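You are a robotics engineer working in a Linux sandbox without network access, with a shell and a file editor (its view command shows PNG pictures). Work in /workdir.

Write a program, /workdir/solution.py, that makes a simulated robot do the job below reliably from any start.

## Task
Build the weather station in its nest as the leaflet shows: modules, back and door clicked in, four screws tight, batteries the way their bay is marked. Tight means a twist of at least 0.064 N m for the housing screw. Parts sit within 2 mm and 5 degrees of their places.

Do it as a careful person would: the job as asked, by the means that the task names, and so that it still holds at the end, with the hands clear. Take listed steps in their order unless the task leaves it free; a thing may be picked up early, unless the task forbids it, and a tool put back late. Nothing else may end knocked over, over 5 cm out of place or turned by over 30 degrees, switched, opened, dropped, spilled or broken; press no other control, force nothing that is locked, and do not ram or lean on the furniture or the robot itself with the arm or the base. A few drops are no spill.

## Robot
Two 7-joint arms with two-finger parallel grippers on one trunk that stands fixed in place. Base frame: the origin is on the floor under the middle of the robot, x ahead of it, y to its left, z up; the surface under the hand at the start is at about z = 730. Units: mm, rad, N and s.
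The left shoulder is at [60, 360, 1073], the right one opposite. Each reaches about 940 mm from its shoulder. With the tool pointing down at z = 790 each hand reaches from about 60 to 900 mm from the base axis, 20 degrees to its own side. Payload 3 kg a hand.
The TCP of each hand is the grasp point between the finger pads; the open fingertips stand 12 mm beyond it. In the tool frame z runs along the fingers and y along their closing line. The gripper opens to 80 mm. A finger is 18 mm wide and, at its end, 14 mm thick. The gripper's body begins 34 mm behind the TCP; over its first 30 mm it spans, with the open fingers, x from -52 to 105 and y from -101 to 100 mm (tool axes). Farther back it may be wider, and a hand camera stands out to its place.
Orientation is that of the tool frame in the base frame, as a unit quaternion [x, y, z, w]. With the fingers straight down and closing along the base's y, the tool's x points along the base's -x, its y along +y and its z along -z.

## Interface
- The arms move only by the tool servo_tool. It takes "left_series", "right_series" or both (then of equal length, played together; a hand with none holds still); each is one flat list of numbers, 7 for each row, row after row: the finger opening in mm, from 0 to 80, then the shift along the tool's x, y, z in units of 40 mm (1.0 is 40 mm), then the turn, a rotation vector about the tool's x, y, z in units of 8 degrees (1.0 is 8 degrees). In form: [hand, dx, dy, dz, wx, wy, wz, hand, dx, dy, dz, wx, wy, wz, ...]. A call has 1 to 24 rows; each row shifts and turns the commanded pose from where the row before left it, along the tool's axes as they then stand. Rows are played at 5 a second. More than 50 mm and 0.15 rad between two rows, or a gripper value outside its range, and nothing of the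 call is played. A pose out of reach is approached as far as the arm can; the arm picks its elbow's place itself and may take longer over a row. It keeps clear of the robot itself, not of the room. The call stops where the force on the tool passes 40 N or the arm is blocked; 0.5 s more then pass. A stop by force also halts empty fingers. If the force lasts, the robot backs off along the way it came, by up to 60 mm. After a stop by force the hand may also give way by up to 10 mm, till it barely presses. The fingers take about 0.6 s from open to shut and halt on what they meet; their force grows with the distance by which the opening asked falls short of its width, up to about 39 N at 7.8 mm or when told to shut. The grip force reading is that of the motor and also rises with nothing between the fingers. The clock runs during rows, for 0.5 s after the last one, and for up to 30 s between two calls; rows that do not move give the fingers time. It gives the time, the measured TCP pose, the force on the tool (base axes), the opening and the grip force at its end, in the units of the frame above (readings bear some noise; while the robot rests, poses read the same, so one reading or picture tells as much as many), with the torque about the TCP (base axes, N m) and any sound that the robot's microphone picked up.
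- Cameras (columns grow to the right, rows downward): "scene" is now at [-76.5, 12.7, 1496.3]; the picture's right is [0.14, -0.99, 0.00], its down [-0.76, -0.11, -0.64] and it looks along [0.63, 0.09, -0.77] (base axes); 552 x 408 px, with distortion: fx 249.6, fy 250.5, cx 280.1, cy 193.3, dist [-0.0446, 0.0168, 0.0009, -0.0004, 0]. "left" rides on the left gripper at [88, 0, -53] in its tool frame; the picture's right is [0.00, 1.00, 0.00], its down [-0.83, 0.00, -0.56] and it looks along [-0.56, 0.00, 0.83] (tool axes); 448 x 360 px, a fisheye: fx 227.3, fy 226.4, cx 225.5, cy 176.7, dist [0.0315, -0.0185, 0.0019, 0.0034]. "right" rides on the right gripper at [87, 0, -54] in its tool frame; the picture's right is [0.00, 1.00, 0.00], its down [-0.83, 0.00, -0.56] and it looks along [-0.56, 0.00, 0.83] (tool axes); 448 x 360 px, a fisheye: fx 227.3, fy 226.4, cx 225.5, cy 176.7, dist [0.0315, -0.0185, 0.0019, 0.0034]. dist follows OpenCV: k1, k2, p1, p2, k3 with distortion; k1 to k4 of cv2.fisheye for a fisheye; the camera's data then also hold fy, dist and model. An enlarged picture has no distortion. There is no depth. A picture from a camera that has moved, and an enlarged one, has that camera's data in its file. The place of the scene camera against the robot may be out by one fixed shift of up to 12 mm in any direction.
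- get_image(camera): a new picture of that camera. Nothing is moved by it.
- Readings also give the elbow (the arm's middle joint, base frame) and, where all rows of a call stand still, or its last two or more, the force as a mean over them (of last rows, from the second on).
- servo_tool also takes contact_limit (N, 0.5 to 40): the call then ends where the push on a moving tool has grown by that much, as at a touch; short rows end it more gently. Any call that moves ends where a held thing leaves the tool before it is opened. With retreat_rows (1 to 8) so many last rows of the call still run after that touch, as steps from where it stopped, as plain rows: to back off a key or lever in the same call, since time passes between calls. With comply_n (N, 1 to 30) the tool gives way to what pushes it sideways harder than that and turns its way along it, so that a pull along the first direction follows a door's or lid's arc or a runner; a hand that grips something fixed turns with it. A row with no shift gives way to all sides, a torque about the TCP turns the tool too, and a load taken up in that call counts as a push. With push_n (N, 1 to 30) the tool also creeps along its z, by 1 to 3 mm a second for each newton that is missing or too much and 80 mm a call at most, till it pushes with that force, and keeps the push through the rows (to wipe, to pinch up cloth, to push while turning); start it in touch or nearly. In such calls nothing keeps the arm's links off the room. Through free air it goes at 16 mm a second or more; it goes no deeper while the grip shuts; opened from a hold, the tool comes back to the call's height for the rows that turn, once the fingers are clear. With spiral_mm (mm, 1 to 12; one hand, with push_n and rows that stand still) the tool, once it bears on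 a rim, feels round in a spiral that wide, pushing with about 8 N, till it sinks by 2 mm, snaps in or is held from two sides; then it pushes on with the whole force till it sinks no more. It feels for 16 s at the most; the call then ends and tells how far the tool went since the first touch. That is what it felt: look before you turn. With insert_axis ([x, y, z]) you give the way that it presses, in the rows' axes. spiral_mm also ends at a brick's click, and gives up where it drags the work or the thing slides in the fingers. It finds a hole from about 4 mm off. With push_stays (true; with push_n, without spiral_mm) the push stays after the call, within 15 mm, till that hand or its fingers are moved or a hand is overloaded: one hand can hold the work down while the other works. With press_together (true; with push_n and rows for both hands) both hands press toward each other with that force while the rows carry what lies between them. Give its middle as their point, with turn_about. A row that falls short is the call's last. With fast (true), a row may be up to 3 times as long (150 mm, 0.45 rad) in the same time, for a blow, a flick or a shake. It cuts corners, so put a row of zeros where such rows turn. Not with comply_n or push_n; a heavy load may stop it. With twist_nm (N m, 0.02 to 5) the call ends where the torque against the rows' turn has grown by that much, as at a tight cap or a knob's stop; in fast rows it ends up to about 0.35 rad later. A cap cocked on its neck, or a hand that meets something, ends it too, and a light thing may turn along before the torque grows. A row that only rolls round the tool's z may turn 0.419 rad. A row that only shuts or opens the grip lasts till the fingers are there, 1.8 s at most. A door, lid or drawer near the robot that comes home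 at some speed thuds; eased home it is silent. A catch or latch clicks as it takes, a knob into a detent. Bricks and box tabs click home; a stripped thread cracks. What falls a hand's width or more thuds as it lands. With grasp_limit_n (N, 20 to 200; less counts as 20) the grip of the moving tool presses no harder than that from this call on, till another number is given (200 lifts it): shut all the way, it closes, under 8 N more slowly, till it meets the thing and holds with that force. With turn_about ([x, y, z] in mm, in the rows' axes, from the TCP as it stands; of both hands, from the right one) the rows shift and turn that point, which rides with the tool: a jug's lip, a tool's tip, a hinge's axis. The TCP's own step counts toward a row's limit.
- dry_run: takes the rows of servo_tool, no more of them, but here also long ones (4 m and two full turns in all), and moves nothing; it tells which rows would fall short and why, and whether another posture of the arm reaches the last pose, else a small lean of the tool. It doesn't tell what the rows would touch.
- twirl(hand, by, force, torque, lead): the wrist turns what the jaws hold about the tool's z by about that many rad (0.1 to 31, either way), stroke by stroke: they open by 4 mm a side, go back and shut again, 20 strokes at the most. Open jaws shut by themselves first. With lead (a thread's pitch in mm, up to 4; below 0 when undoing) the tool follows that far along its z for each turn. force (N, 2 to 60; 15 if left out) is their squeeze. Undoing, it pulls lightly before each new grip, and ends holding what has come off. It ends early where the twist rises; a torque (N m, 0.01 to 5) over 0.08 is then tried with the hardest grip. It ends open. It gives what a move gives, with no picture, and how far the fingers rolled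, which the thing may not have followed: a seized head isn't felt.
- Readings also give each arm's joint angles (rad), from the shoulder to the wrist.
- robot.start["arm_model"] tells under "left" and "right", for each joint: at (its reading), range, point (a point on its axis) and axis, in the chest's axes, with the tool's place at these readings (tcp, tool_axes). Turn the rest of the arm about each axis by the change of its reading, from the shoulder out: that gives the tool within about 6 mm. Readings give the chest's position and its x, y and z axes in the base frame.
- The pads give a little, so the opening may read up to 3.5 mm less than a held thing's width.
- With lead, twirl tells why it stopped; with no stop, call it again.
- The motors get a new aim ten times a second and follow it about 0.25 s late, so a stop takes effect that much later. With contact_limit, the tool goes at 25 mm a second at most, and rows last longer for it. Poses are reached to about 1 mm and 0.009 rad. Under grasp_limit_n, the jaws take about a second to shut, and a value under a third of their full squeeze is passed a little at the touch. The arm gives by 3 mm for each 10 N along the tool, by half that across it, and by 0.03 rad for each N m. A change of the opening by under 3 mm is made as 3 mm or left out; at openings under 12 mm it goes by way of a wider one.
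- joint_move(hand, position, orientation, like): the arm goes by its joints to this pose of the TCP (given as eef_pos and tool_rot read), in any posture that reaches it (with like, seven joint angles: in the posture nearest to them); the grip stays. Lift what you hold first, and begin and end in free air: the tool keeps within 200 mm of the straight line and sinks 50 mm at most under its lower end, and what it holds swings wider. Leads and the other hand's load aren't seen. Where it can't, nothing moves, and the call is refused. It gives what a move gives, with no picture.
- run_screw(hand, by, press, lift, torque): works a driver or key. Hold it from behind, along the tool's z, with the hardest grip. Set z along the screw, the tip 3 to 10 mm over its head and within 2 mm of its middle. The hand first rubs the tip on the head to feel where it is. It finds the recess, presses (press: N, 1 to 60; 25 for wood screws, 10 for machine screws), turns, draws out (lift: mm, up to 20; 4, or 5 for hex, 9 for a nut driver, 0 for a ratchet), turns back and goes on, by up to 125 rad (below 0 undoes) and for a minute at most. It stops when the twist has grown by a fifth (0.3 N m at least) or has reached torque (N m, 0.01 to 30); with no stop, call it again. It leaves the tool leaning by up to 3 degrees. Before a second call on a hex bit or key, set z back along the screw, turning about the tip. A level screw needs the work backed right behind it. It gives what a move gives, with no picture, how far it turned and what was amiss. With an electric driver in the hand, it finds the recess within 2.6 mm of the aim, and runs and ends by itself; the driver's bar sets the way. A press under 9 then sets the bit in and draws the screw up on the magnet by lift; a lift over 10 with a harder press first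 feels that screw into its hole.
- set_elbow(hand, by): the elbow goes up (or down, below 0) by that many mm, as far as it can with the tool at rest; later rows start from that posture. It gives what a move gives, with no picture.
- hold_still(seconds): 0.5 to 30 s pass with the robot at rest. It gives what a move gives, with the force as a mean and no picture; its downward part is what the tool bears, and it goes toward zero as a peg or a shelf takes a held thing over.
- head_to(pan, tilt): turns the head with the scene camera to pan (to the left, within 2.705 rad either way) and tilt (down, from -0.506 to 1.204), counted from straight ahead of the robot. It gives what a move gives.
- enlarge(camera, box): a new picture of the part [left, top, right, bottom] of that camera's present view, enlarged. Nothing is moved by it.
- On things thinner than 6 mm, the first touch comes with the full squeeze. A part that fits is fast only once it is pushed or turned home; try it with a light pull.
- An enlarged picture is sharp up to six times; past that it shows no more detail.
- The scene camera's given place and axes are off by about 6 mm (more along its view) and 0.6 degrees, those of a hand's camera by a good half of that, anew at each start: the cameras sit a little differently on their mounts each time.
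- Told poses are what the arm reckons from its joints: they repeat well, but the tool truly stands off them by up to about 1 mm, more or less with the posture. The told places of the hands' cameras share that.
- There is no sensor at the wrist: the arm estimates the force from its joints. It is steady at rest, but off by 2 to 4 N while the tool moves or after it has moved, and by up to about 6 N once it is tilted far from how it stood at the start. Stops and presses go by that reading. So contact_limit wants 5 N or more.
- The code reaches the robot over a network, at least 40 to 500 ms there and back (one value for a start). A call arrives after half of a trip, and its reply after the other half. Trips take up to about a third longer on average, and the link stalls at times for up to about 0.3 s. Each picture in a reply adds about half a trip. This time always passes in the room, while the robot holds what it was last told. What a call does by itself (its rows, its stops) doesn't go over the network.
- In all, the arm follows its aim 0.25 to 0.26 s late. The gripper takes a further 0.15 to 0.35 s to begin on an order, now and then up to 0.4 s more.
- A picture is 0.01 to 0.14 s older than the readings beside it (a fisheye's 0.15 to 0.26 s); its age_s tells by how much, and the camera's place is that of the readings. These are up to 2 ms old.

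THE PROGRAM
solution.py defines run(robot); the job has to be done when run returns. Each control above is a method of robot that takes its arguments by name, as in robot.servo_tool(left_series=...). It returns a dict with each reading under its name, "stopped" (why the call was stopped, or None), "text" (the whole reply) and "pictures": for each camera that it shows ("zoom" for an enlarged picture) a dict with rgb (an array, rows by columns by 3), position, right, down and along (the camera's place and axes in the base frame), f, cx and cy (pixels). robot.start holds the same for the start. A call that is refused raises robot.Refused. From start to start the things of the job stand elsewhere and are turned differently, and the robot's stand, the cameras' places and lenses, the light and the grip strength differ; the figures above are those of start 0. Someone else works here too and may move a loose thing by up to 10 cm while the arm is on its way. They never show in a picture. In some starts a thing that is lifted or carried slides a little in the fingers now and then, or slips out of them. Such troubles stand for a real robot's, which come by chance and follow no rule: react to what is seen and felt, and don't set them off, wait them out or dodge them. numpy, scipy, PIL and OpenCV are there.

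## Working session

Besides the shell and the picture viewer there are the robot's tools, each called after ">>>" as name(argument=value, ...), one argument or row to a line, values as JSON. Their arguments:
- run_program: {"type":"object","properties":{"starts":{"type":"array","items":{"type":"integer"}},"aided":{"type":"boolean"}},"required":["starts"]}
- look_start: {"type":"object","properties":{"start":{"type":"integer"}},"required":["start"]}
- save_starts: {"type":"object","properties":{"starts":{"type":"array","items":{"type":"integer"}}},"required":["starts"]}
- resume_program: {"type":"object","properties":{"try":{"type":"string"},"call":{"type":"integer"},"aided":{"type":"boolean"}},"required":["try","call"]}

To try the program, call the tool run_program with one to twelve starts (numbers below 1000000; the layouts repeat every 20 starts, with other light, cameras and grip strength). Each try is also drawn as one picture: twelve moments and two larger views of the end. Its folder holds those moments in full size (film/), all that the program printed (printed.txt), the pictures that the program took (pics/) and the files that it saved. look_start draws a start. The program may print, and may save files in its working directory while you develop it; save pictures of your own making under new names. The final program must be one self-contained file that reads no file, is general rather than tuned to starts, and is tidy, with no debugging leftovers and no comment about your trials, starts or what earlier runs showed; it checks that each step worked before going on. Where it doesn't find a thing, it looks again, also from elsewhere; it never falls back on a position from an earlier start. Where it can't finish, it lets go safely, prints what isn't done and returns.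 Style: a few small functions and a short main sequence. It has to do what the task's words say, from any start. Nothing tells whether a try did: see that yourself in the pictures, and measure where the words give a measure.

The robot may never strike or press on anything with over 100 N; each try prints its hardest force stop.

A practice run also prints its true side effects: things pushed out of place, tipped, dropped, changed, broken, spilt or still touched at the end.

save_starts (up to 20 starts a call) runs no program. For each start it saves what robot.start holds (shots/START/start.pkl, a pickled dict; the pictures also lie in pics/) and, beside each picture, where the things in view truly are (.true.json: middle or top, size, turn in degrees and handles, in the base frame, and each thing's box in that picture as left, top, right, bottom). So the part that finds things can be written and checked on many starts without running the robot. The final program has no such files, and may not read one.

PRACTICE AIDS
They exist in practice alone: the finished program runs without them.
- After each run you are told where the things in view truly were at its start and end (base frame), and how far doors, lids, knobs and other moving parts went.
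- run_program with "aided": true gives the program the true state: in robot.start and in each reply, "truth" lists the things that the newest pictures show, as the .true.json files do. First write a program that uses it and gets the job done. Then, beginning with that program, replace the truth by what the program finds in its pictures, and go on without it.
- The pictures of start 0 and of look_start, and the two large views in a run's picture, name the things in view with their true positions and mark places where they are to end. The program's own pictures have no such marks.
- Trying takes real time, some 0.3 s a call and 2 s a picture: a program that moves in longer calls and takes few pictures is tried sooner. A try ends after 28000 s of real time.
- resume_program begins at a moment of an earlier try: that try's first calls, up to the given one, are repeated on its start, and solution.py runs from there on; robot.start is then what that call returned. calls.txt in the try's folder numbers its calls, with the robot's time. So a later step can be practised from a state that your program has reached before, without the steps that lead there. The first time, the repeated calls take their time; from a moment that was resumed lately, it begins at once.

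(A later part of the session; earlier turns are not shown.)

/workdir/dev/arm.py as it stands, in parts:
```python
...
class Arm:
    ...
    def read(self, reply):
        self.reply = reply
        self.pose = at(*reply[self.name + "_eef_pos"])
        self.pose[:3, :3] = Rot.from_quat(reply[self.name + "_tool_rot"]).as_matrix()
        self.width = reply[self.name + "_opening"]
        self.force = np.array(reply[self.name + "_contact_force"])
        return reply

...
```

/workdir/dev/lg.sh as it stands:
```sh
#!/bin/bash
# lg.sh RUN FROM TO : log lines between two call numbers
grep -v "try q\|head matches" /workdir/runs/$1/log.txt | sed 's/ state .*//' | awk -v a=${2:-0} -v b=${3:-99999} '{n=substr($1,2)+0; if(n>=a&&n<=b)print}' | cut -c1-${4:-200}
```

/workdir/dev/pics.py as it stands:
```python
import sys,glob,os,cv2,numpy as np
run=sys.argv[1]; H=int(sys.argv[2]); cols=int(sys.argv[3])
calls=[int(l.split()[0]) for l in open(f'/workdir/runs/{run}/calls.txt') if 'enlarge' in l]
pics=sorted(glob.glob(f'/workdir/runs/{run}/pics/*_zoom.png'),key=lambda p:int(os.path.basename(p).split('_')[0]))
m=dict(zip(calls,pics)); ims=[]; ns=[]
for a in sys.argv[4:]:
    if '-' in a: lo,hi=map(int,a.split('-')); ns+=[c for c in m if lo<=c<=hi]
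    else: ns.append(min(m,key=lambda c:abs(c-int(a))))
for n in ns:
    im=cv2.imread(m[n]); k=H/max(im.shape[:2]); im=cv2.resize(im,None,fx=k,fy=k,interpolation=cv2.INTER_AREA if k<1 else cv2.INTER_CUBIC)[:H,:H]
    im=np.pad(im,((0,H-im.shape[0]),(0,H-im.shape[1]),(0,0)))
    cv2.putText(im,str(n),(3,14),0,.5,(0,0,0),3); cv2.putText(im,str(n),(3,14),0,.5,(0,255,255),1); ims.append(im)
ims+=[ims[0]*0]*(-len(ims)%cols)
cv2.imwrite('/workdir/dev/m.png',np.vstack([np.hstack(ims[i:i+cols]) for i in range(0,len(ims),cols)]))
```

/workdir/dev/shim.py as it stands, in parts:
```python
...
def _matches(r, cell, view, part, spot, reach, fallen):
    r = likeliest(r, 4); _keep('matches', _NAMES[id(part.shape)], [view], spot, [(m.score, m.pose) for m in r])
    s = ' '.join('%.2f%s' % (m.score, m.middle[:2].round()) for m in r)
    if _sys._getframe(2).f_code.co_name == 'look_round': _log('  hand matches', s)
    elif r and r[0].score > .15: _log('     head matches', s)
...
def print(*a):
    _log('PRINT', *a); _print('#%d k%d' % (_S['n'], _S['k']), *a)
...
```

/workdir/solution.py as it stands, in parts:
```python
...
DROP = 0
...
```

View /workdir/dev/m.png

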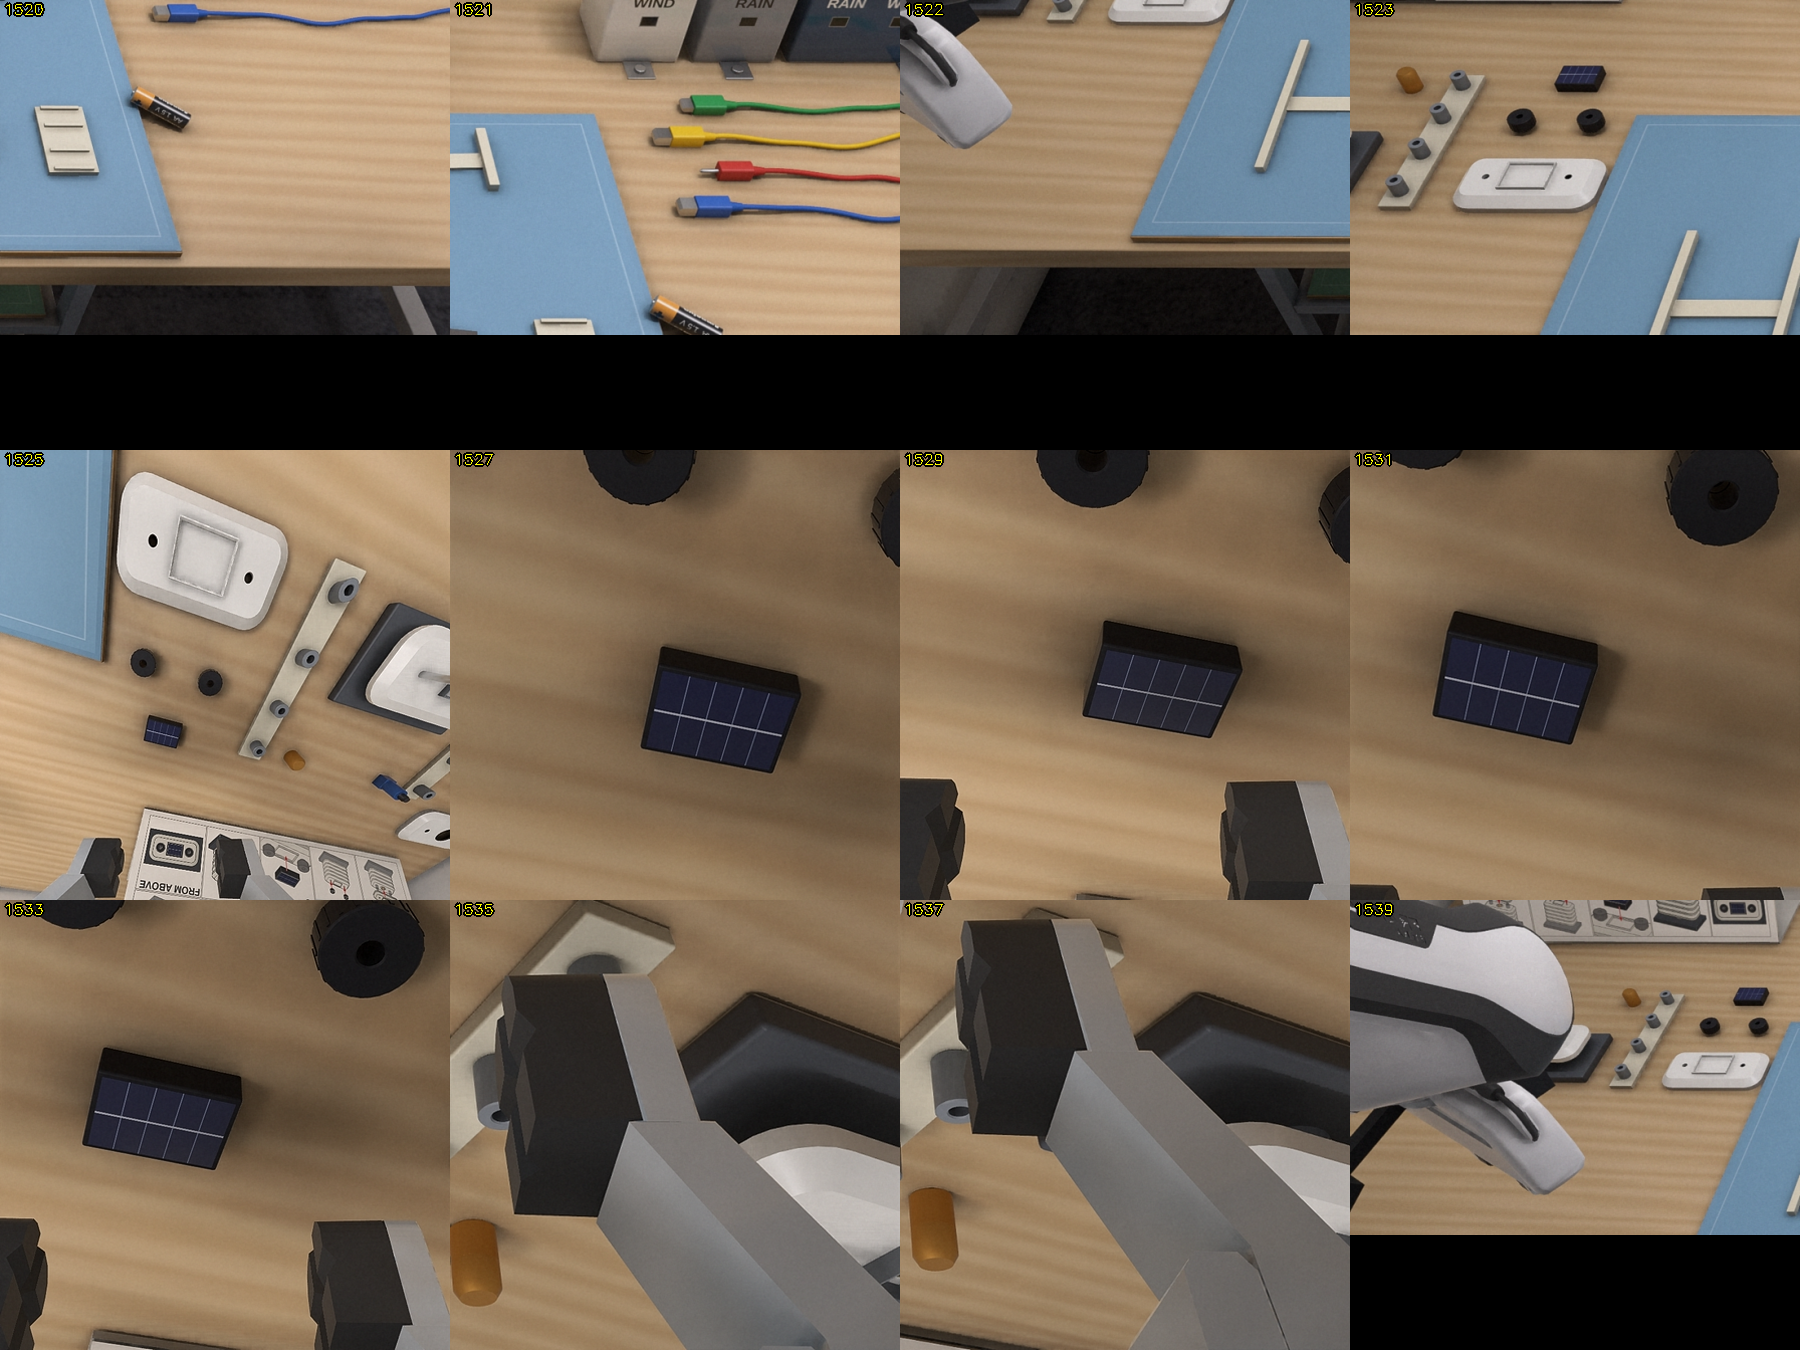

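```bash
cd /workdir && grep "head matches" runs/073_start751/log.txt | tail -5; dev/lg.sh 073_start758 1240 1540 190 | grep -E "TAKE|lower|PRINT|DRAG|fit take|gripped|INJ|q0.[3-9]"; echo;  dev/lg.sh 073_start740 1130 1400 190 | grep -E "TAKE|lower|PRINT|DRAG|fit take|gripped|INJ|q0.[3-9]"
```

```text
#1459 2346s      head matches 0.19[ 551. -355.] 0.08[ 408. -323.]
#1459 2346s      head matches 0.33[ 700. -313.] 0.13[ 819. -473.] 0.11[ 660. -393.] 0.09[ 839. -440.]
#1459 2346s      head matches 0.21[818. 564.] 0.20[770. 591.] 0.19[816. 537.] 0.18[771. 528.]
#1523 2423s      head matches 0.21[ 551. -356.]
#1523 2423s      head matches 0.24[817. 563.] 0.21[770. 590.] 0.20[815. 536.] 0.19[771. 527.]
#1241 1724s   fit check_load DRIVER q0.83 moved [-0.   0.4 -0.4] [ 0.   0.1 -0. ]
#1243 1724s INJECTED DROP screwdriver [668.7, 65.5, 929.9]
#1243 1727s PRINT Trying again: the right hand was stopped: injected drop.
#1256 1758s   identify left DRIVER s0.25 q0.51 [675.8 -62.5 786.5] lean[-87.    8.5] yaw169.0 
#1256 1758s   identify left DRIVER s0.25 q0.51 [675.7 -62.6 786.5] lean[-87.    8.5] yaw168.9 
#1258 1776s  TAKE screwdriver pass right pitch 0 placer left twist 5 stretch 674 open 39 cost 2.8 crowd 0.03
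#1268 1791s   fit take DRIVER q0.07 moved [-1.   2.1  1.4] [ 0.8 -1.   1.8] [678.1 -60.7 786.2] lean[-86.3   5.6] yaw169.9 
#1268 1791s PRINT Trying again: the screwdriver is no longer where it was.
#1368 2039s   identify left DRIVER s0.20 q0.32 [853.5 -22.7 748.9] lean[-89.6   4.5] yaw175.4 TRUE d=[ 1.6 -0.3 10.4] yaw-93.0 tilt145
#1533 2409s   identify left DRIVER s0.13 q0.33 [847.8 -20.2 769.4] lean[-93.9   7.2] yaw-169.5 TRUE d=[-1.5  1.8 23. ] yaw-93.0 tilt145
#1535 2420s PRINT Stopped, because the screwdriver lies where no hand can take it. Not done: the screws; the batteries and the door; squaring up.
#1535 2420s PRINT real 2877 s, cpu 530 s, sim 2420 s

#1130 1734s   gripped right screwdriver pass w 28.1 slip [-0.3  0.  -0.3] [-0.  -0.7  0. ]
#1132 1736s   fit check_load DRIVER q0.85 moved [-0.2  0.3 -0.2] [-0.   0.7  0. ]
#1134 1736s INJECTED DROP screwdriver [568.1, 8.5, 929.8]
#1134 1740s PRINT Trying again: the right hand was stopped: injected drop.
#1148 1770s   identify right DRIVER s0.28 q0.43 [ 569.1 -110.5  786.3] lean[-86.6  -3.7] yaw-176.8 
#1150 1786s  TAKE screwdriver pass right pitch 0 placer left twist 11 stretch 545 open 39 cost 12.9 crowd 0.78
#1159 1801s   fit take DRIVER q0.08 moved [-1.1  0.7 -2.6] [ 1.5 -0.1 -1.1] [ 566.1 -109.7  781.1] lean[-85.2  -2. ] yaw-178.0 
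#1159 1801s PRINT Trying again: the screwdriver is no longer where it was.
#1169 1826s   identify right DRIVER s0.17 q0.36 [ 605.6 -135.   785.9] lean[-82.3 -26.9] yaw-167.7 TRUE d=[-9.9 -1.7 -3. ] yaw-41.0 tilt2
#1169 1826s   identify right DRIVER s0.20 q0.34 [ 605.6 -134.9  785.9] lean[-82.2 -26.9] yaw-163.3 TRUE d=[-9.9 -1.6 -2.9] yaw-41.0 tilt2
#1171 1844s  TAKE screwdriver pass right pitch 0 placer left twist 29 stretch 531 open 39 cost 13.7 crowd 0.87
#1180 1858s   fit take DRIVER q0.08 moved [-0.6  2.4  1.3] [ 0.8  0.  -0.6] [ 604.  -132.8  785.8] lean[-81.8 -25.8] yaw-168.5 
#1180 1858s PRINT Trying again: the screwdriver is no longer where it was.
#1190 1881s   identify right DRIVER s0.21 q0.56 [ 667.6 -120.1  740.4] lean[-28.8 -78.9] yaw-97.8 TRUE d=[-1.2 -3.5  2.2] yaw-17.0 tilt107
#1190 1881s   identify right DRIVER s0.16 q0.55 [ 667.7 -120.1  740.5] lean[-28.9 -78.9] yaw-90.7 TRUE d=[-1.1 -3.4  2.1] yaw-17.0 tilt107
#1190 1881s  TAKE screwdriver pass right pitch 0 placer left twist 86 stretch 488 open 39 cost 10.8 crowd 0.57
#1199 1913s   fit take DRIVER q0.68 moved [-0.2 -0.4 -0.2] [-0.8 -0.  -0.1] [ 667.4 -120.7  740.8] lean[-29.1 -79. ] yaw-97.2 TRUE d=[-1.4 -3.8  2. ] yaw-17.0 tilt107
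#1214 1932s   lower right left 11.8 err [ 0.8 -0.5 12.1] [-0.  -0.2  0.1] [549.2 -80.3 765.9] lean[-0.  -0.2] yaw161 F [3.2, -3.2, 8.8]
#1214 1932s PRINT Trying again: the fingers have no room at the screwdriver.
#1226 1958s   identify right DRIVER s0.00 q0.59 [ 667.8 -120.1  740.6] lean[-28.9 -78.9] yaw-92.8 TRUE d=[-1.  -3.4  2.1] yaw-17.0 tilt108
#1226 1958s   identify right DRIVER s0.25 q0.59 [ 667.8 -120.2  740.6] lean[-28.9 -78.9] yaw-90.7 TRUE d=[-1.  -3.4  2.1] yaw-17.0 tilt108
#1228 1979s  TAKE screwdriver pass right pitch 0 placer None twist 87 stretch 488 open 39 cost 16.7 crowd 0.52
#1237 1996s   fit take DRIVER q0.64 moved [-0.1 -0.4  0.1] [ 2.5 -0.9 -0.3] [ 667.7 -120.6  740.7] lean[-29.  -78.9] yaw-93.4 TRUE d=[-1.1 -3.8  2.2] yaw-17.0 tilt108
#1252 2014s   lower right left 11.5 err [ 0.4  0.2 11.8] [ 0.1 -0.1  0.3] [548.8 -80.3 766. ] lean[ 0.1 -0.1] yaw161 F [-0.8, -0.4, 6.4]
#1252 2014s PRINT Trying again: the fingers have no room at the screwdriver.
#1265 2045s   identify right DRIVER s0.00 q0.60 [ 667.7 -119.9  740. ] lean[-28.8 -78.8] yaw-88.4 TRUE d=[-1.1 -3.2  1.8] yaw-17.0 tilt108
#1265 2045s   identify right DRIVER s0.27 q0.58 [ 667.7 -119.8  740. ] lean[-28.7 -78.8] yaw-94.3 TRUE d=[-1.2 -3.3  1.8] yaw-17.0 tilt108
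#1267 2066s  TAKE screwdriver pass right pitch 0 placer None twist 87 stretch 487 open 39 cost 19.5 crowd 0.51
#1276 2080s   fit take DRIVER q0.66 moved [-0.1 -0.4  0.3] [ 2.8 -1.3 -0.5] [ 667.6 -120.6  740.8] lean[-29.1 -79. ] yaw-91.7 TRUE d=[-1.2 -3.7  2. ] yaw-17.0 tilt108
#1291 2099s   lower right left 11.5 err [-0.1  0.2 11.8] [-0.  -0.1  0.1] [548.1 -80.5 765.9] lean[-0.  -0.1] yaw161 F [-2.8, 1.3, 6.5]
#1291 2099s PRINT Trying again: the fingers have no room at the screwdriver.
#1302 2125s   identify right DRIVER s0.00 q0.60 [ 668.9 -116.8  740.2] lean[-27.4 -79.6] yaw-83.3 TRUE d=[-0.6 -3.   1.5] yaw-16.0 tilt112
#1302 2125s   identify right DRIVER s0.23 q0.59 [ 668.9 -116.8  740.2] lean[-27.3 -79.6] yaw-84.3 TRUE d=[-0.6 -3.   1.5] yaw-16.0 tilt112
#1310 2151s   lower right left 14.7 err [ 0.4  0.7 14.8] [ 0.2 -0.   0.1] [573.8 -83.3 777.3] lean[ 0.2 -0. ] yaw73 F [0.2, -1.0, 3.2]
#1312 2157s   DRAGGED [573.4 -84.  750.5] [-4.4 -0.   0. ]
#1322 2177s   identify right DRIVER s0.00 q0.63 [ 669.8 -112.5  743.2] lean[-24.7 -82.1] yaw-70.9 TRUE d=[-1.1 -3.3  1.8] yaw-14.0 tilt115
#1322 2177s   identify right DRIVER s0.27 q0.62 [ 669.9 -112.5  743.2] lean[-24.7 -82.1] yaw-77.5 TRUE d=[-1.1 -3.3  1.7] yaw-14.0 tilt115
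#1330 2197s   lower right left 14.5 err [-0.7  0.3 14.6] [-0.3  0.4 -0.2] [572.2 -83.  777.4] lean[-0.3  0.4] yaw73 F [0.7, 0.2, 1.8]
#1333 2204s   DRAGGED [572.9 -83.3 750.8] [-3.8 -0.   0. ]
#1343 2224s   identify right DRIVER s0.00 q0.62 [ 670.  -111.7  744. ] lean[-24.3 -82.7] yaw-68.6 TRUE d=[-1.1 -3.1  1.8] yaw-14.0 tilt115
#1343 2224s   identify right DRIVER s0.26 q0.61 [ 670.1 -111.7  744. ] lean[-24.3 -82.7] yaw-78.8 TRUE d=[-1.1 -3.2  1.7] yaw-14.0 tilt115
#1352 2244s   lower right left 14.3 err [ 0.1  0.  14.7] [-0.1  0.2 -0. ] [573.  -83.1 777.5] lean[-0.1  0.2] yaw73 F [-0.4, 1.6, 4.5]
#1354 2250s   DRAGGED [572.9 -83.1 750.8] [-3.8 -0.   0. ]
#1364 2271s   identify right DRIVER s0.00 q0.63 [ 670.  -111.3  743.8] lean[-23.9 -82.7] yaw-67.7 TRUE d=[-1.3 -3.1  1.7] yaw-13.0 tilt115
#1364 2271s   identify right DRIVER s0.28 q0.62 [ 670.1 -111.2  743.8] lean[-23.8 -82.8] yaw-77.1 TRUE d=[-1.3 -3.2  1.7] yaw-13.0 tilt115
#1373 2290s   lower right left 14.4 err [ 0.6  0.2 14.6] [-0.  0.  0.] [573.3 -82.9 777.3] lean[ 0. -0.] yaw73 F [1.3, 1.5, 4.2]
#1376 2297s   DRAGGED [572.7 -83.1 750.7] [-3.7 -0.   0. ]
#1376 2297s PRINT Trying again: the screwdriver can't be brought to lie well.
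#1386 2316s   identify right DRIVER s0.00 q0.63 [ 670.1 -110.9  743.7] lean[-23.7 -82.7] yaw-66.9 TRUE d=[-1.2 -3.   1.7] yaw-13.0 tilt115
#1386 2316s   identify right DRIVER s0.27 q0.62 [ 670.2 -110.9  743.7] lean[-23.6 -82.8] yaw-75.9 TRUE d=[-1.2 -3.1  1.6] yaw-13.0 tilt115
#1395 2334s   lower right left 14.4 err [ 0.   0.5 14.6] [-0.3 -0.2  0. ] [572.8 -82.5 777.3] lean[-0.3 -0.2] yaw73 F [3.3, 0.1, 3.2]
#1398 2341s   DRAGGED [572.8 -83.  750.7] [-3.7 -0.   0. ]
```

```bash
cd /workdir && python3 - <<'E'
import subprocess,re,cv2,numpy as np,glob
ims=[]
for f in sorted(glob.glob('runs/073*/log.txt')):
    run=f.split('/')[1]; L=open(f).read().split('\n')
    i=[k for k,l in enumerate(L) if 'INJECTED DROP screwdriver' in l][0]
    n=[l for l in L[i:] if 'hand matches' in l][0].split()[0][1:]
    subprocess.run(['python3','dev/pics.py',run,'450','1',n]); im=cv2.imread('dev/m.png'); cv2.putText(im,run[-3:],(60,14),0,.5,(0,255,255),1); ims.append(im); print(run,L[i])
cv2.imwrite('dev/m.png',np.vstack([np.hstack(ims[i:i+4]) for i in range(0,12,4)]))
E
```

```text
073_start740 #1134 1736s INJECTED DROP screwdriver [568.1, 8.5, 929.8]
073_start743 #1171 1581s INJECTED DROP screwdriver [618.9, -100.5, 930.7]
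073_start744 #2574 4160s INJECTED DROP screwdriver [670.7, -80.2, 930.8]
073_start745 #1303 2150s INJECTED DROP screwdriver [667.7, -99.9, 930.2]
073_start748 #1152 2091s INJECTED DROP screwdriver [668.2, -136.6, 851.2]
073_start750 #1097 1986s INJECTED DROP screwdriver [619.1, -133.6, 929.2]
073_start751 #1128 1571s INJECTED DROP screwdriver [617.9, 15.2, 892.1]
073_start753 #1104 1505s INJECTED DROP screwdriver [566.5, 65.6, 851.5]
073_start754 #1138 1976s INJECTED DROP screwdriver [571.3, -12.3, 929.6]
073_start757 #1243 1825s INJECTED DROP screwdriver [619.0, 44.0, 929.7]
073_start758 #1243 1724s INJECTED DROP screwdriver [668.7, 65.5, 929.9]
073_start759 #1096 1579s INJECTED DROP screwdriver [617.3, -86.0, 851.4]
```

View /workdir/dev/m.png

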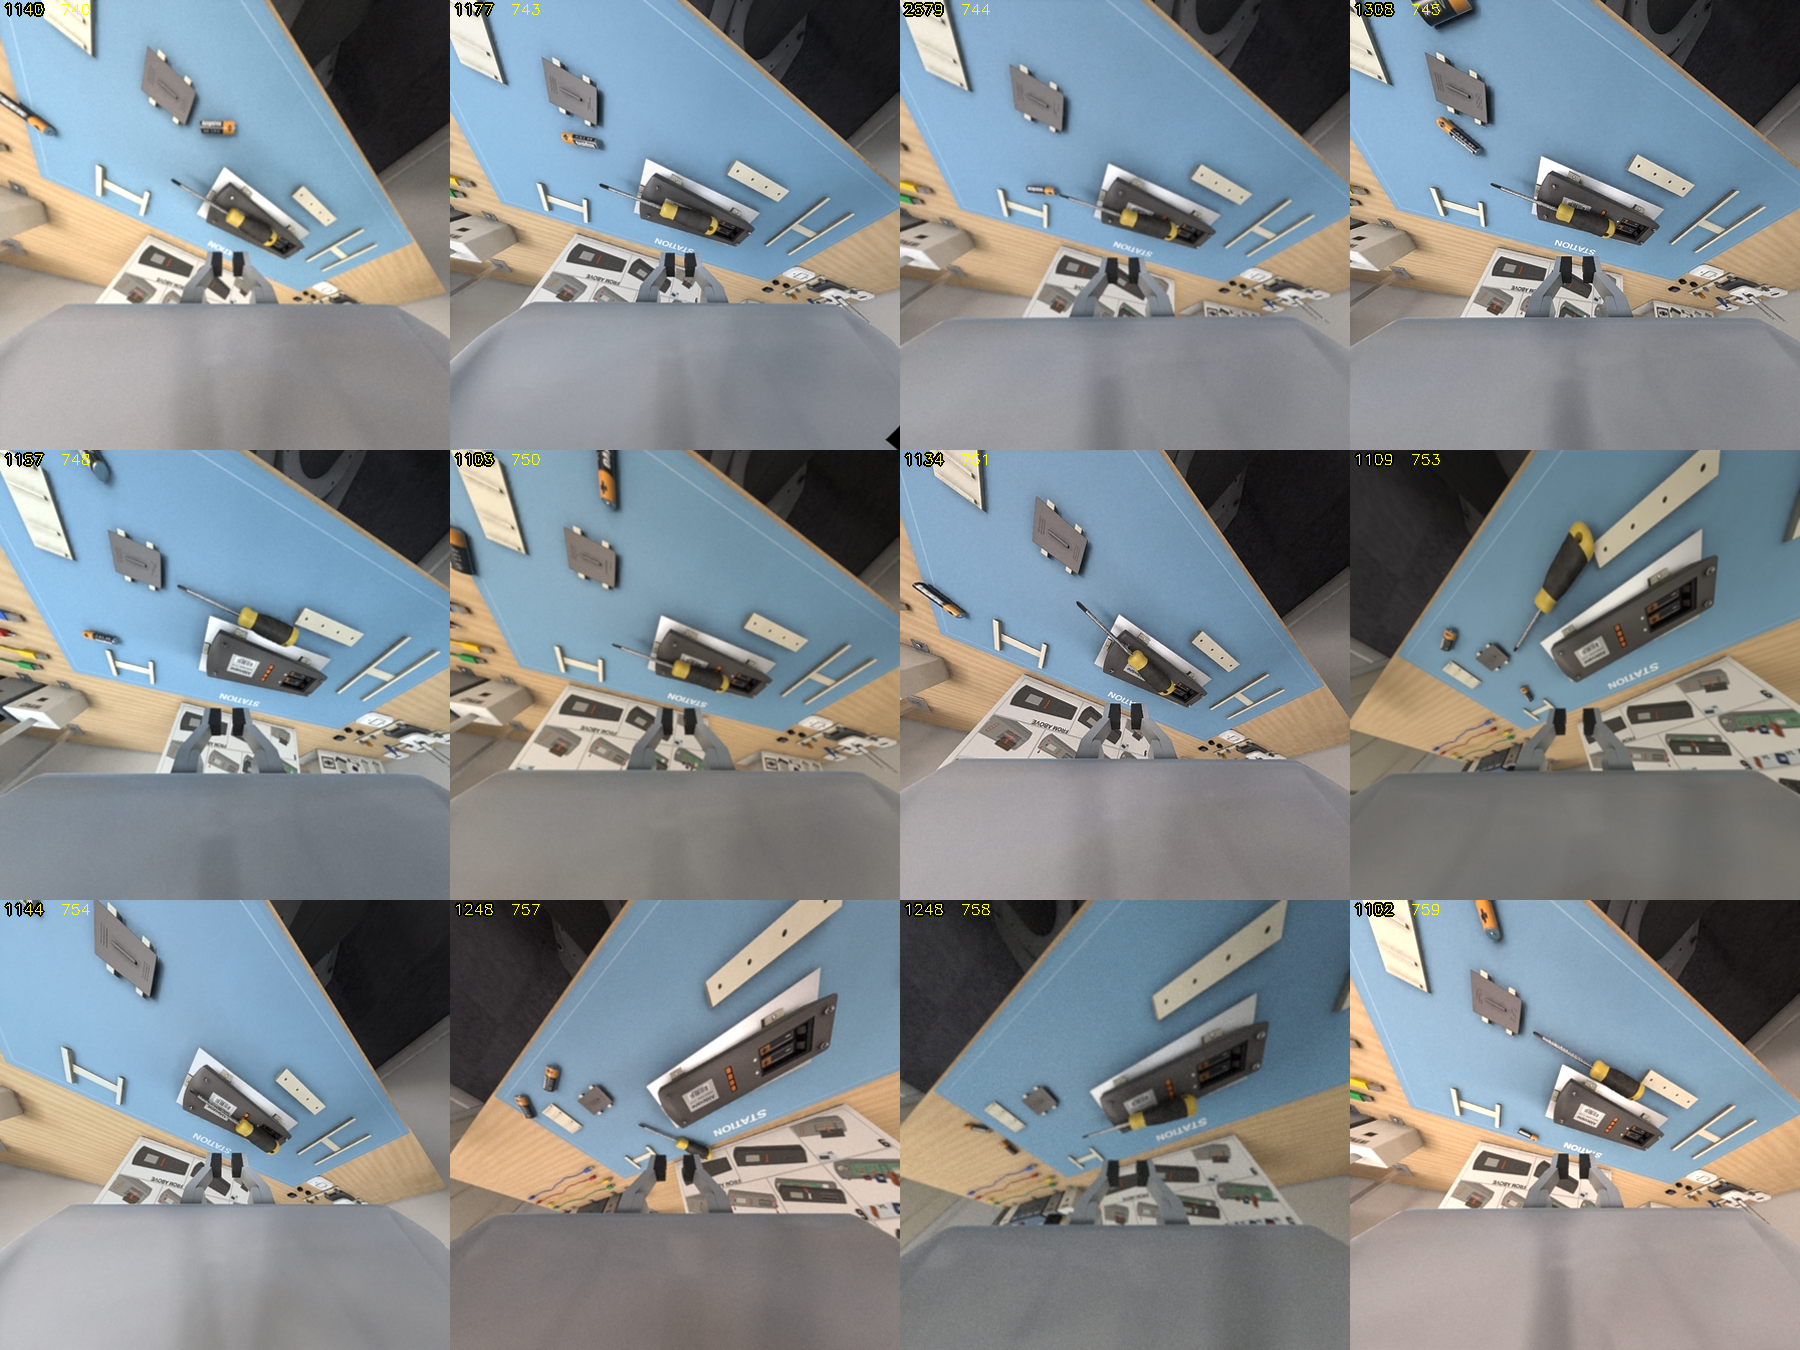

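```bash
cd /workdir && dev/lg.sh 073_start759 1096 1800 170 | grep -E "TAKE|lower|DRAG|fit take|gripped|stopped in" | cut -c1-175 | head -50
```

```text
#1112 1629s  TAKE screwdriver pass right pitch 0 placer None twist 12 stretch 487 open 39 cost 19.2 crowd 1.08
#1121 1642s   fit take DRIVER q0.64 moved [-0.3 -0.3 -0.2] [-0.3 -0.5 -0.1] [ 539.3 -210.2  744.1] lean[-86.1   3.5] yaw153.1 TRUE d=[-3.7  1.  -3.1] yaw-90.0 tilt43
#1127 1650s   lower right left 38.6 err [ 0.4 -0.2 38.9] [-0.  -0.2  0.4] [549.7 -85.  792.5] lean[-0.  -0.2] yaw87 F [-0.4, 0.1, -0.3]
#1138 1671s  TAKE screwdriver pass right pitch 0 placer left twist 13 stretch 485 open 39 cost 17.1 crowd 0.89
#1147 1695s   fit take DRIVER q0.60 moved [ 0.2 -0.3  1. ] [ 0.  -2.9 -0.2] [ 539.3 -210.4  745.1] lean[-86.5   3.5] yaw162.1 TRUE d=[-3.6  0.8 -2.7] yaw-90.0 tilt43
#1153 1702s   lower right left 38.5 err [ 0.3  0.2 39.1] [ 0.3 -0.   0. ] [547.9 -84.7 792.3] lean[ 0.3 -0. ] yaw87 F [0.8, 0.1, 3.3]
#1166 1742s  TAKE screwdriver pass right pitch 0 placer None twist 12 stretch 486 open 39 cost 24.1 crowd 0.98
#1175 1755s   fit take DRIVER q0.65 moved [-0.2 -0.3  1.1] [-0.2 -2.7 -0.5] [ 539.3 -210.3  743.9] lean[-86.    3.4] yaw157.6 TRUE d=[-3.7  0.9 -3.2] yaw-90.0 tilt43
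#1181 1762s   lower right left 38.9 err [ 0.6  0.9 39.1] [-0.2 -0.2  0.3] [549.  -83.9 792.3] lean[-0.2 -0.2] yaw87 F [-0.6, 0.4, 0.2]
#1200 1806s   lower right left 15.0 err [ 0.9  0.6 15. ] [ 0.4  0.  -0.2] [ 544.3 -108.1  777.6] lean[0.4 0. ] yaw72 F [0.1, -0.3, 0.0]
#1202 1812s   DRAGGED [ 543.4 -108.8  750.5] [-45.    0.5  -0.1]
#1214 1842s  TAKE screwdriver pass right pitch 0 placer None twist 15 stretch 471 open 39 cost 10.5 crowd 0.21
#1223 1856s   fit take DRIVER q0.61 moved [-0.1 -0.1 -0.1] [ 0.1 -4.1 -0.4] [ 532.1 -209.9  739.7] lean[-84.7   1.5] yaw-162.1 TRUE d=[-1.1  0.2 -4. ] yaw-90.0 tilt2
#1239 1874s   lower right left 6.0 err [-0.2  0.1  6.6] [ 0.  -0.2 -0.3] [530.3 -83.9 758.5] lean[ 0.  -0.2] yaw90 F [-0.2, -0.7, 0.2]
#1250 1897s  TAKE screwdriver pass right pitch 0 placer left twist 15 stretch 472 open 39 cost 11.3 crowd 0.31
#1259 1913s   fit take DRIVER q0.65 moved [-0.  -0.  -0.4] [ 0.4 -0.5 -0.2] [ 531.6 -209.9  739.7] lean[-84.7   1.8] yaw-167.3 TRUE d=[-1.2  0.2 -4. ] yaw-90.0 tilt2
#1273 1929s   lower right left 13.8 err [ 1.   0.4 14.1] [ 0.2 -0.5 -0.2] [532.4 -83.6 765.8] lean[ 0.2 -0.5] yaw90 F [2.1, -0.5, 4.0]
#1284 1951s  TAKE screwdriver pass right pitch 0 placer left twist 15 stretch 472 open 39 cost 14.4 crowd 0.32
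#1293 1970s   fit take DRIVER q0.64 moved [-0.2 -0.2  0. ] [ 0.1 -2.4 -0.2] [ 532.  -210.1  740.2] lean[-84.9   1.5] yaw-168.8 TRUE d=[-1.2  0.  -3.8] yaw-90.0 tilt2
#1309 1987s   lower right left 6.8 err [ 0.6 -0.3  6.8] [-0.4 -0.1  0.1] [532.3 -84.5 758.5] lean[-0.4 -0.1] yaw90 F [-1.3, 0.4, -1.2]
#1329 2025s   lower right left 13.4 err [-0.   0.2 13.6] [ 0.1 -0.2  0.2] [ 533.8 -108.5  774.8] lean[ 0.1 -0.2] yaw73 F [-2.1, -0.8, 0.7]
#1331 2031s   DRAGGED [ 533.8 -108.7  749.1] [-45.    0.5  -0.1]
#1341 2051s  TAKE screwdriver pass right pitch 0 placer left twist 12 stretch 473 open 39 cost 8.7 crowd 0.36
#1350 2064s   fit take DRIVER q0.64 moved [ 0.1 -0.1  0.2] [ 0.5 -0.6  0.2] [ 526.9 -209.5  741.2] lean[-85.1   4.9] yaw-174.8 TRUE d=[-1.2  0.5 -3.5] yaw-93.0 tilt1
#1366 2082s   lower right left 6.5 err [ 0.1 -0.1  6.8] [-0.   0.   0.3] [532.5 -83.8 758.5] lean[ 0. -0.] yaw88 F [-1.9, 1.1, 1.3]
#1377 2104s  TAKE screwdriver pass right pitch 0 placer left twist 12 stretch 473 open 39 cost 12.0 crowd 0.38
#1386 2120s   fit take DRIVER q0.63 moved [-0.1 -0.4  0.2] [-0.1 -1.2 -0.1] [ 526.9 -209.4  740.9] lean[-85.1   4.9] yaw-173.2 TRUE d=[-1.2  0.6 -3.6] yaw-93.0 tilt1
#1402 2137s   lower right left 6.4 err [ 0.3 -0.1  6.7] [-0.2 -0.1 -0.1] [532.5 -83.7 758.4] lean[-0.2 -0.1] yaw87 F [-2.8, -0.2, 3.1]
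#1413 2158s  TAKE screwdriver pass right pitch 0 placer left twist 12 stretch 473 open 39 cost 14.6 crowd 0.34
#1422 2174s   fit take DRIVER q0.65 moved [-0.   0.2  0.1] [ 0.1 -1.7 -0. ] [ 527.  -209.2  740.3] lean[-84.8   4.9] yaw-172.3 TRUE d=[-1.1  0.8 -3.8] yaw-93.0 tilt1
#1438 2192s   lower right left 6.7 err [-0.5  0.6  6.9] [ 0.2  0.1 -0. ] [531.5 -82.8 758.5] lean[0.2 0.1] yaw87 F [0.2, -2.0, -0.3]
#1456 2226s     servo_tool right  [532.9, -109.5, 774.8] F [-2.1, 0.1, 0.8] T [-0.02, -0.03, 0.16] stops so far: 1, the hardest at 40 N | stopped in row 2 (right hand): t
#1456 2226s PRINT Trying again: the right hand was stopped: stopped in row 2 (right hand): the force on the tool passed its limit at 40 N (the readings are from after the
#1476 2278s   lower right left 12.6 err [-0.3 -0.5 12.9] [-0.3 -0.  -0. ] [ 532.3 -108.8  774.4] lean[-0.3 -0. ] yaw73 F [0.6, 0.2, 0.6]
#1478 2286s   DRAGGED [ 532.6 -108.3  749.5] [-45.    0.5  -0.1]
#1488 2324s  TAKE screwdriver pass right pitch 0 placer left twist 10 stretch 474 open 39 cost 8.4 crowd 0.32
#1497 2351s   fit take DRIVER q0.67 moved [-0.  -0.1 -0.2] [ 0.3  0.1 -0.1] [ 521.6 -208.5  741.3] lean[-85.    8.7] yaw-175.9 TRUE d=[-1.1  0.1 -3.7] yaw-95.0 tilt1
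#1513 2371s   lower right left 6.7 err [-0.2  0.   7. ] [-0.   0.  -0.3] [532.2 -83.1 758.4] lean[ 0. -0.] yaw85 F [0.1, 0.3, -0.8]
#1524 2411s  TAKE screwdriver pass right pitch 0 placer left twist 9 stretch 474 open 39 cost 11.7 crowd 0.36
#1533 2438s   fit take DRIVER q0.67 moved [-0.  -0.2 -0.1] [0.3 0.5 0. ] [ 521.7 -208.6  741.1] lean[-85.1   8.6] yaw-175.7 TRUE d=[-1.1  0.1 -3.9] yaw-95.0 tilt1
#1549 2457s   lower right left 6.9 err [ 0.2 -0.2  7.2] [-0.  -0.2  0.3] [532.5 -83.3 758.4] lean[-0.  -0.2] yaw85 F [1.3, 0.1, 3.0]
#1561 2534s  TAKE screwdriver pass right pitch 0 placer left twist 9 stretch 474 open 39 cost 15.0 crowd 0.38
#1570 2560s   fit take DRIVER q0.65 moved [-0.   0.1 -0.4] [0.5 0.4 0. ] [ 521.7 -208.3  740.2] lean[-84.7   8.6] yaw-177.2 TRUE d=[-1.1  0.3 -4.2] yaw-95.0 tilt1
#1584 2578s   lower right left 14.3 err [ 0.1  0.1 14.8] [-0.3 -0.2 -0. ] [532.8 -82.8 765.8] lean[-0.3 -0.2] yaw85 F [0.1, -0.9, 5.6]
#1605 2670s   lower right left 12.9 err [-0.3 -0.3 13.2] [ 0.3 -0.4 -0.1] [ 531.7 -108.   774.4] lean[ 0.3 -0.4] yaw73 F [1.1, 0.3, 1.6]
#1607 2678s   DRAGGED [ 531.9 -107.7  749.2] [-45.    0.5  -0.1]
#1617 2714s  TAKE screwdriver pass right pitch 0 placer left twist 5 stretch 474 open 39 cost 8.3 crowd 0.31
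#1626 2748s   fit take DRIVER q0.66 moved [ 0.2 -0.  -0.6] [0.9 1.4 0.1] [ 510.8 -206.7  743.2] lean[-85.4  13.5] yaw160.2 TRUE d=[ 0.6  0.3 -3.5] yaw-100.0 tilt22
#1641 2766s   lower right left 7.0 err [-0.  -0.3  7.3] [-0.1  0.3  0.3] [532.7 -83.2 758.6] lean[-0.1  0.3] yaw81 F [-3.4, 1.0, 0.3]
#1654 2847s  TAKE screwdriver pass right pitch 0 placer left twist 5 stretch 473 open 39 cost 11.4 crowd 0.32
```

```bash
cd /workdir && dev/lg.sh 073_start744 1320 2420 200 | grep -E "TAKE|lower|DRAG|gripped|stopped in" | sed -E 's/ err \[[^]]*\] \[[^]]*\]//; s/ lean\[[^]]*\]//; s/ F \[.*//' | cut -c1-130 | head -90
```

```text
#1338 2052s  TAKE screw pass right pitch 0 placer left twist 64 stretch 520 open 13 cost 7.0 crowd 0.08
#1355 2077s   lower right left 10.7 [550. -24. 761.] yaw15
#1367 2099s  TAKE screw pass right pitch 0 placer left twist 64 stretch 520 open 13 cost 9.6 crowd 0.07
#1384 2124s   lower right left 10.4 [550.2 -23.4 760.8] yaw15
#1527 2380s  TAKE screw shift right pitch 0 placer None twist 53 stretch 533 open 17 cost 10.9 crowd 0.34
#1544 2402s   lower right left 6.2 [565.1 -19.2 761.1] yaw26
#1679 2638s  TAKE screw shift right pitch 0 placer None twist 26 stretch 529 open 25 cost 12.3 crowd 0.50
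#1692 2656s   lower right left 19.5 [560.5 -19.9 771.5] yaw105
#1704 2679s  TAKE screw pass right pitch 0 placer left twist 64 stretch 519 open 13 cost 12.6 crowd 0.07
#1721 2705s   lower right left 10.6 [549.8 -23.  761. ] yaw15
#1778 2810s  TAKE screw shift right pitch 0 placer None twist 54 stretch 534 open 17 cost 13.8 crowd 0.33
#1794 2831s   lower right left 9.9 [565.7 -19.5 761.2] yaw24
#1849 2928s  TAKE screw shift right pitch 0 placer None twist 55 stretch 528 open 25 cost 14.8 crowd 0.50
#1865 2949s   lower right left 9.9 [556.7 -17.7 761. ] yaw136
#2001 3190s  TAKE screw shift right pitch 0 placer None twist 4 stretch 529 open 25 cost 15.6 crowd 0.50
#2017 3210s   lower right left 9.4 [560.4 -20.8 760.7] yaw83
#2084 3324s  TAKE screw pass right pitch 0 placer left twist 65 stretch 520 open 13 cost 16.3 crowd 0.08
#2101 3349s   lower right left 10.6 [550.  -23.6 760.9] yaw15
#2254 3614s  TAKE screw shift right pitch 0 placer None twist 75 stretch 534 open 17 cost 17.2 crowd 0.46
#2270 3635s   lower right left 9.9 [565.7 -19.9 761. ] yaw5
#2412 3893s  TAKE screw shift right pitch 0 placer None twist 6 stretch 529 open 25 cost 18.6 crowd 0.50
```

```bash
cd /workdir && dev/lg.sh 073_start744 1384 1530 150 | grep -E "identify|hand m" | cut -c1-150 | head -14; dev/lg.sh 073_start744 2410 2440 150; python3 dev/pics.py 073_start744 450 4 1334 1336 1341 1343 1387 1389 1391 1393 2415 2417 1028 1030;  cp dev/m.png dev/m1.png; python3 dev/pics.py 073_start759 450 4 1242 1257 1259 1554; python3 -c "
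import cv2,numpy as np
cv2.imwrite('dev/m.png',np.vstack([cv2.imread('dev/m1.png'),cv2.imread('dev/m.png')]))"
```

```text
#1387 2128s   hand matches 0.05[ 661. -140.] 0.03[673.  78.] 0.03[ 667. -123.] 0.02[ 655. -118.]
#1389 2132s   hand matches 0.04[674.  68.] 0.03[ 653. -118.] 0.02[566.  -3.] 0.02[655. -89.]
#1402 2164s   hand matches 0.10[539. 209.] 0.10[540. 291.] 0.09[622. 210.] 0.08[623. 290.]
#1406 2171s   identify left SCREW s0.10 q0.20 [548.1 209.2 739.7] lean[ 17.7 -78. ] yaw-77.2 
#1406 2171s   identify left RACKED s0.06 q0.00 [536.  205.5 734. ] lean[ 0. -0.] yaw21.9 
#1410 2176s   identify left SCREW s0.10 q0.17 [548.9 291.5 739.7] lean[-16.5 -78.3] yaw-101.9 
#1410 2176s   identify left RACKED s0.05 q0.16 [533.2 295.  734. ] lean[-0.  0.] yaw18.6 
#1414 2182s   identify left SCREW s0.09 q0.23 [632.  208.3 739.7] lean[-20.5 -77.3] yaw-104.9 
#1417 2190s   hand matches 0.08[ 824. -428.] 0.08[ 761. -510.] 0.07[ 866. -477.] 0.07[ 866. -492.]
#1421 2197s   identify right SCREW s0.08 q0.30 [ 830.7 -419.5  731.7] lean[ 75.6 -26.2] yaw-19.1 
#1421 2197s   identify right RACKED s0.05 q0.02 [ 816.7 -435.3  742. ] lean[0. 0.] yaw20.0 
#1423 2200s   hand matches 0.10[ 742. -339.] 0.10[ 718. -273.] 0.09[ 783. -329.] 0.08[ 759. -323.]
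#1427 2206s   identify right SCREW s0.10 q0.28 [ 745.9 -337.6  747.7] lean[-12.9 -78.9] yaw-99.3 
#1431 2212s   identify right SCREW s0.10 q0.18 [ 716.  -268.2  739.7] lean[80.   2.5] yaw1.8 
#2410 3887s   identify right SCREW s0.16 q0.73 [552.1 -22.6 739.7] lean[-21.5  77.1] yaw105.6 TRUE d=[-0.3  0.5  0.1] yaw72.0 tilt80
#2412 3893s  TAKE screw shift right pitch 0 placer None twist 6 stretch 529 open 25 cost 18.6 crowd 0.50
#2417 3901s   fit take SCREW q0.44 moved [ 0.2 -0.5 -0. ] [ 0.  -0.  -1.6] [552.2 -22.9 739.7] lean[-19.3  77.6] yaw104.0 TRUE d=[-0.2  0.   0.1] yaw7
#2429 3915s   lower right left -0.5 err [ 0.1 -0.5 -0.5] [ 0.2 -0.   0.2] [560.2 -21.5 750.5] lean[ 0.2 -0. ] yaw84 F [-0.5, 0.4, 1.2]
#2430 3916s   gripped right screw shift w 15.2 slip [-0.5  0.  -0.5] [0.  0.2 0. ]
#2432 3918s   fit check_load SCREW q0.86 moved [ 0.1 -0.1  0.5] [ 0.1 -0.6 -0.1]
#2432 3918s     slip [-0.4 -0.1 -0. ] [ 0.1 -0.5 -0.1] w 15.2 TRUE d=[-0.4  0.3 -0.1] yaw72.0 tilt80
#2439 3928s   lower right left 1.0 err [-0.2 -0.5  1. ] [ 0.2  0.  -0.1] [518.4 147.8 751. ] lean[-0.3 -0. ] yaw93 F [0.2, -1.0, 5.4]
```

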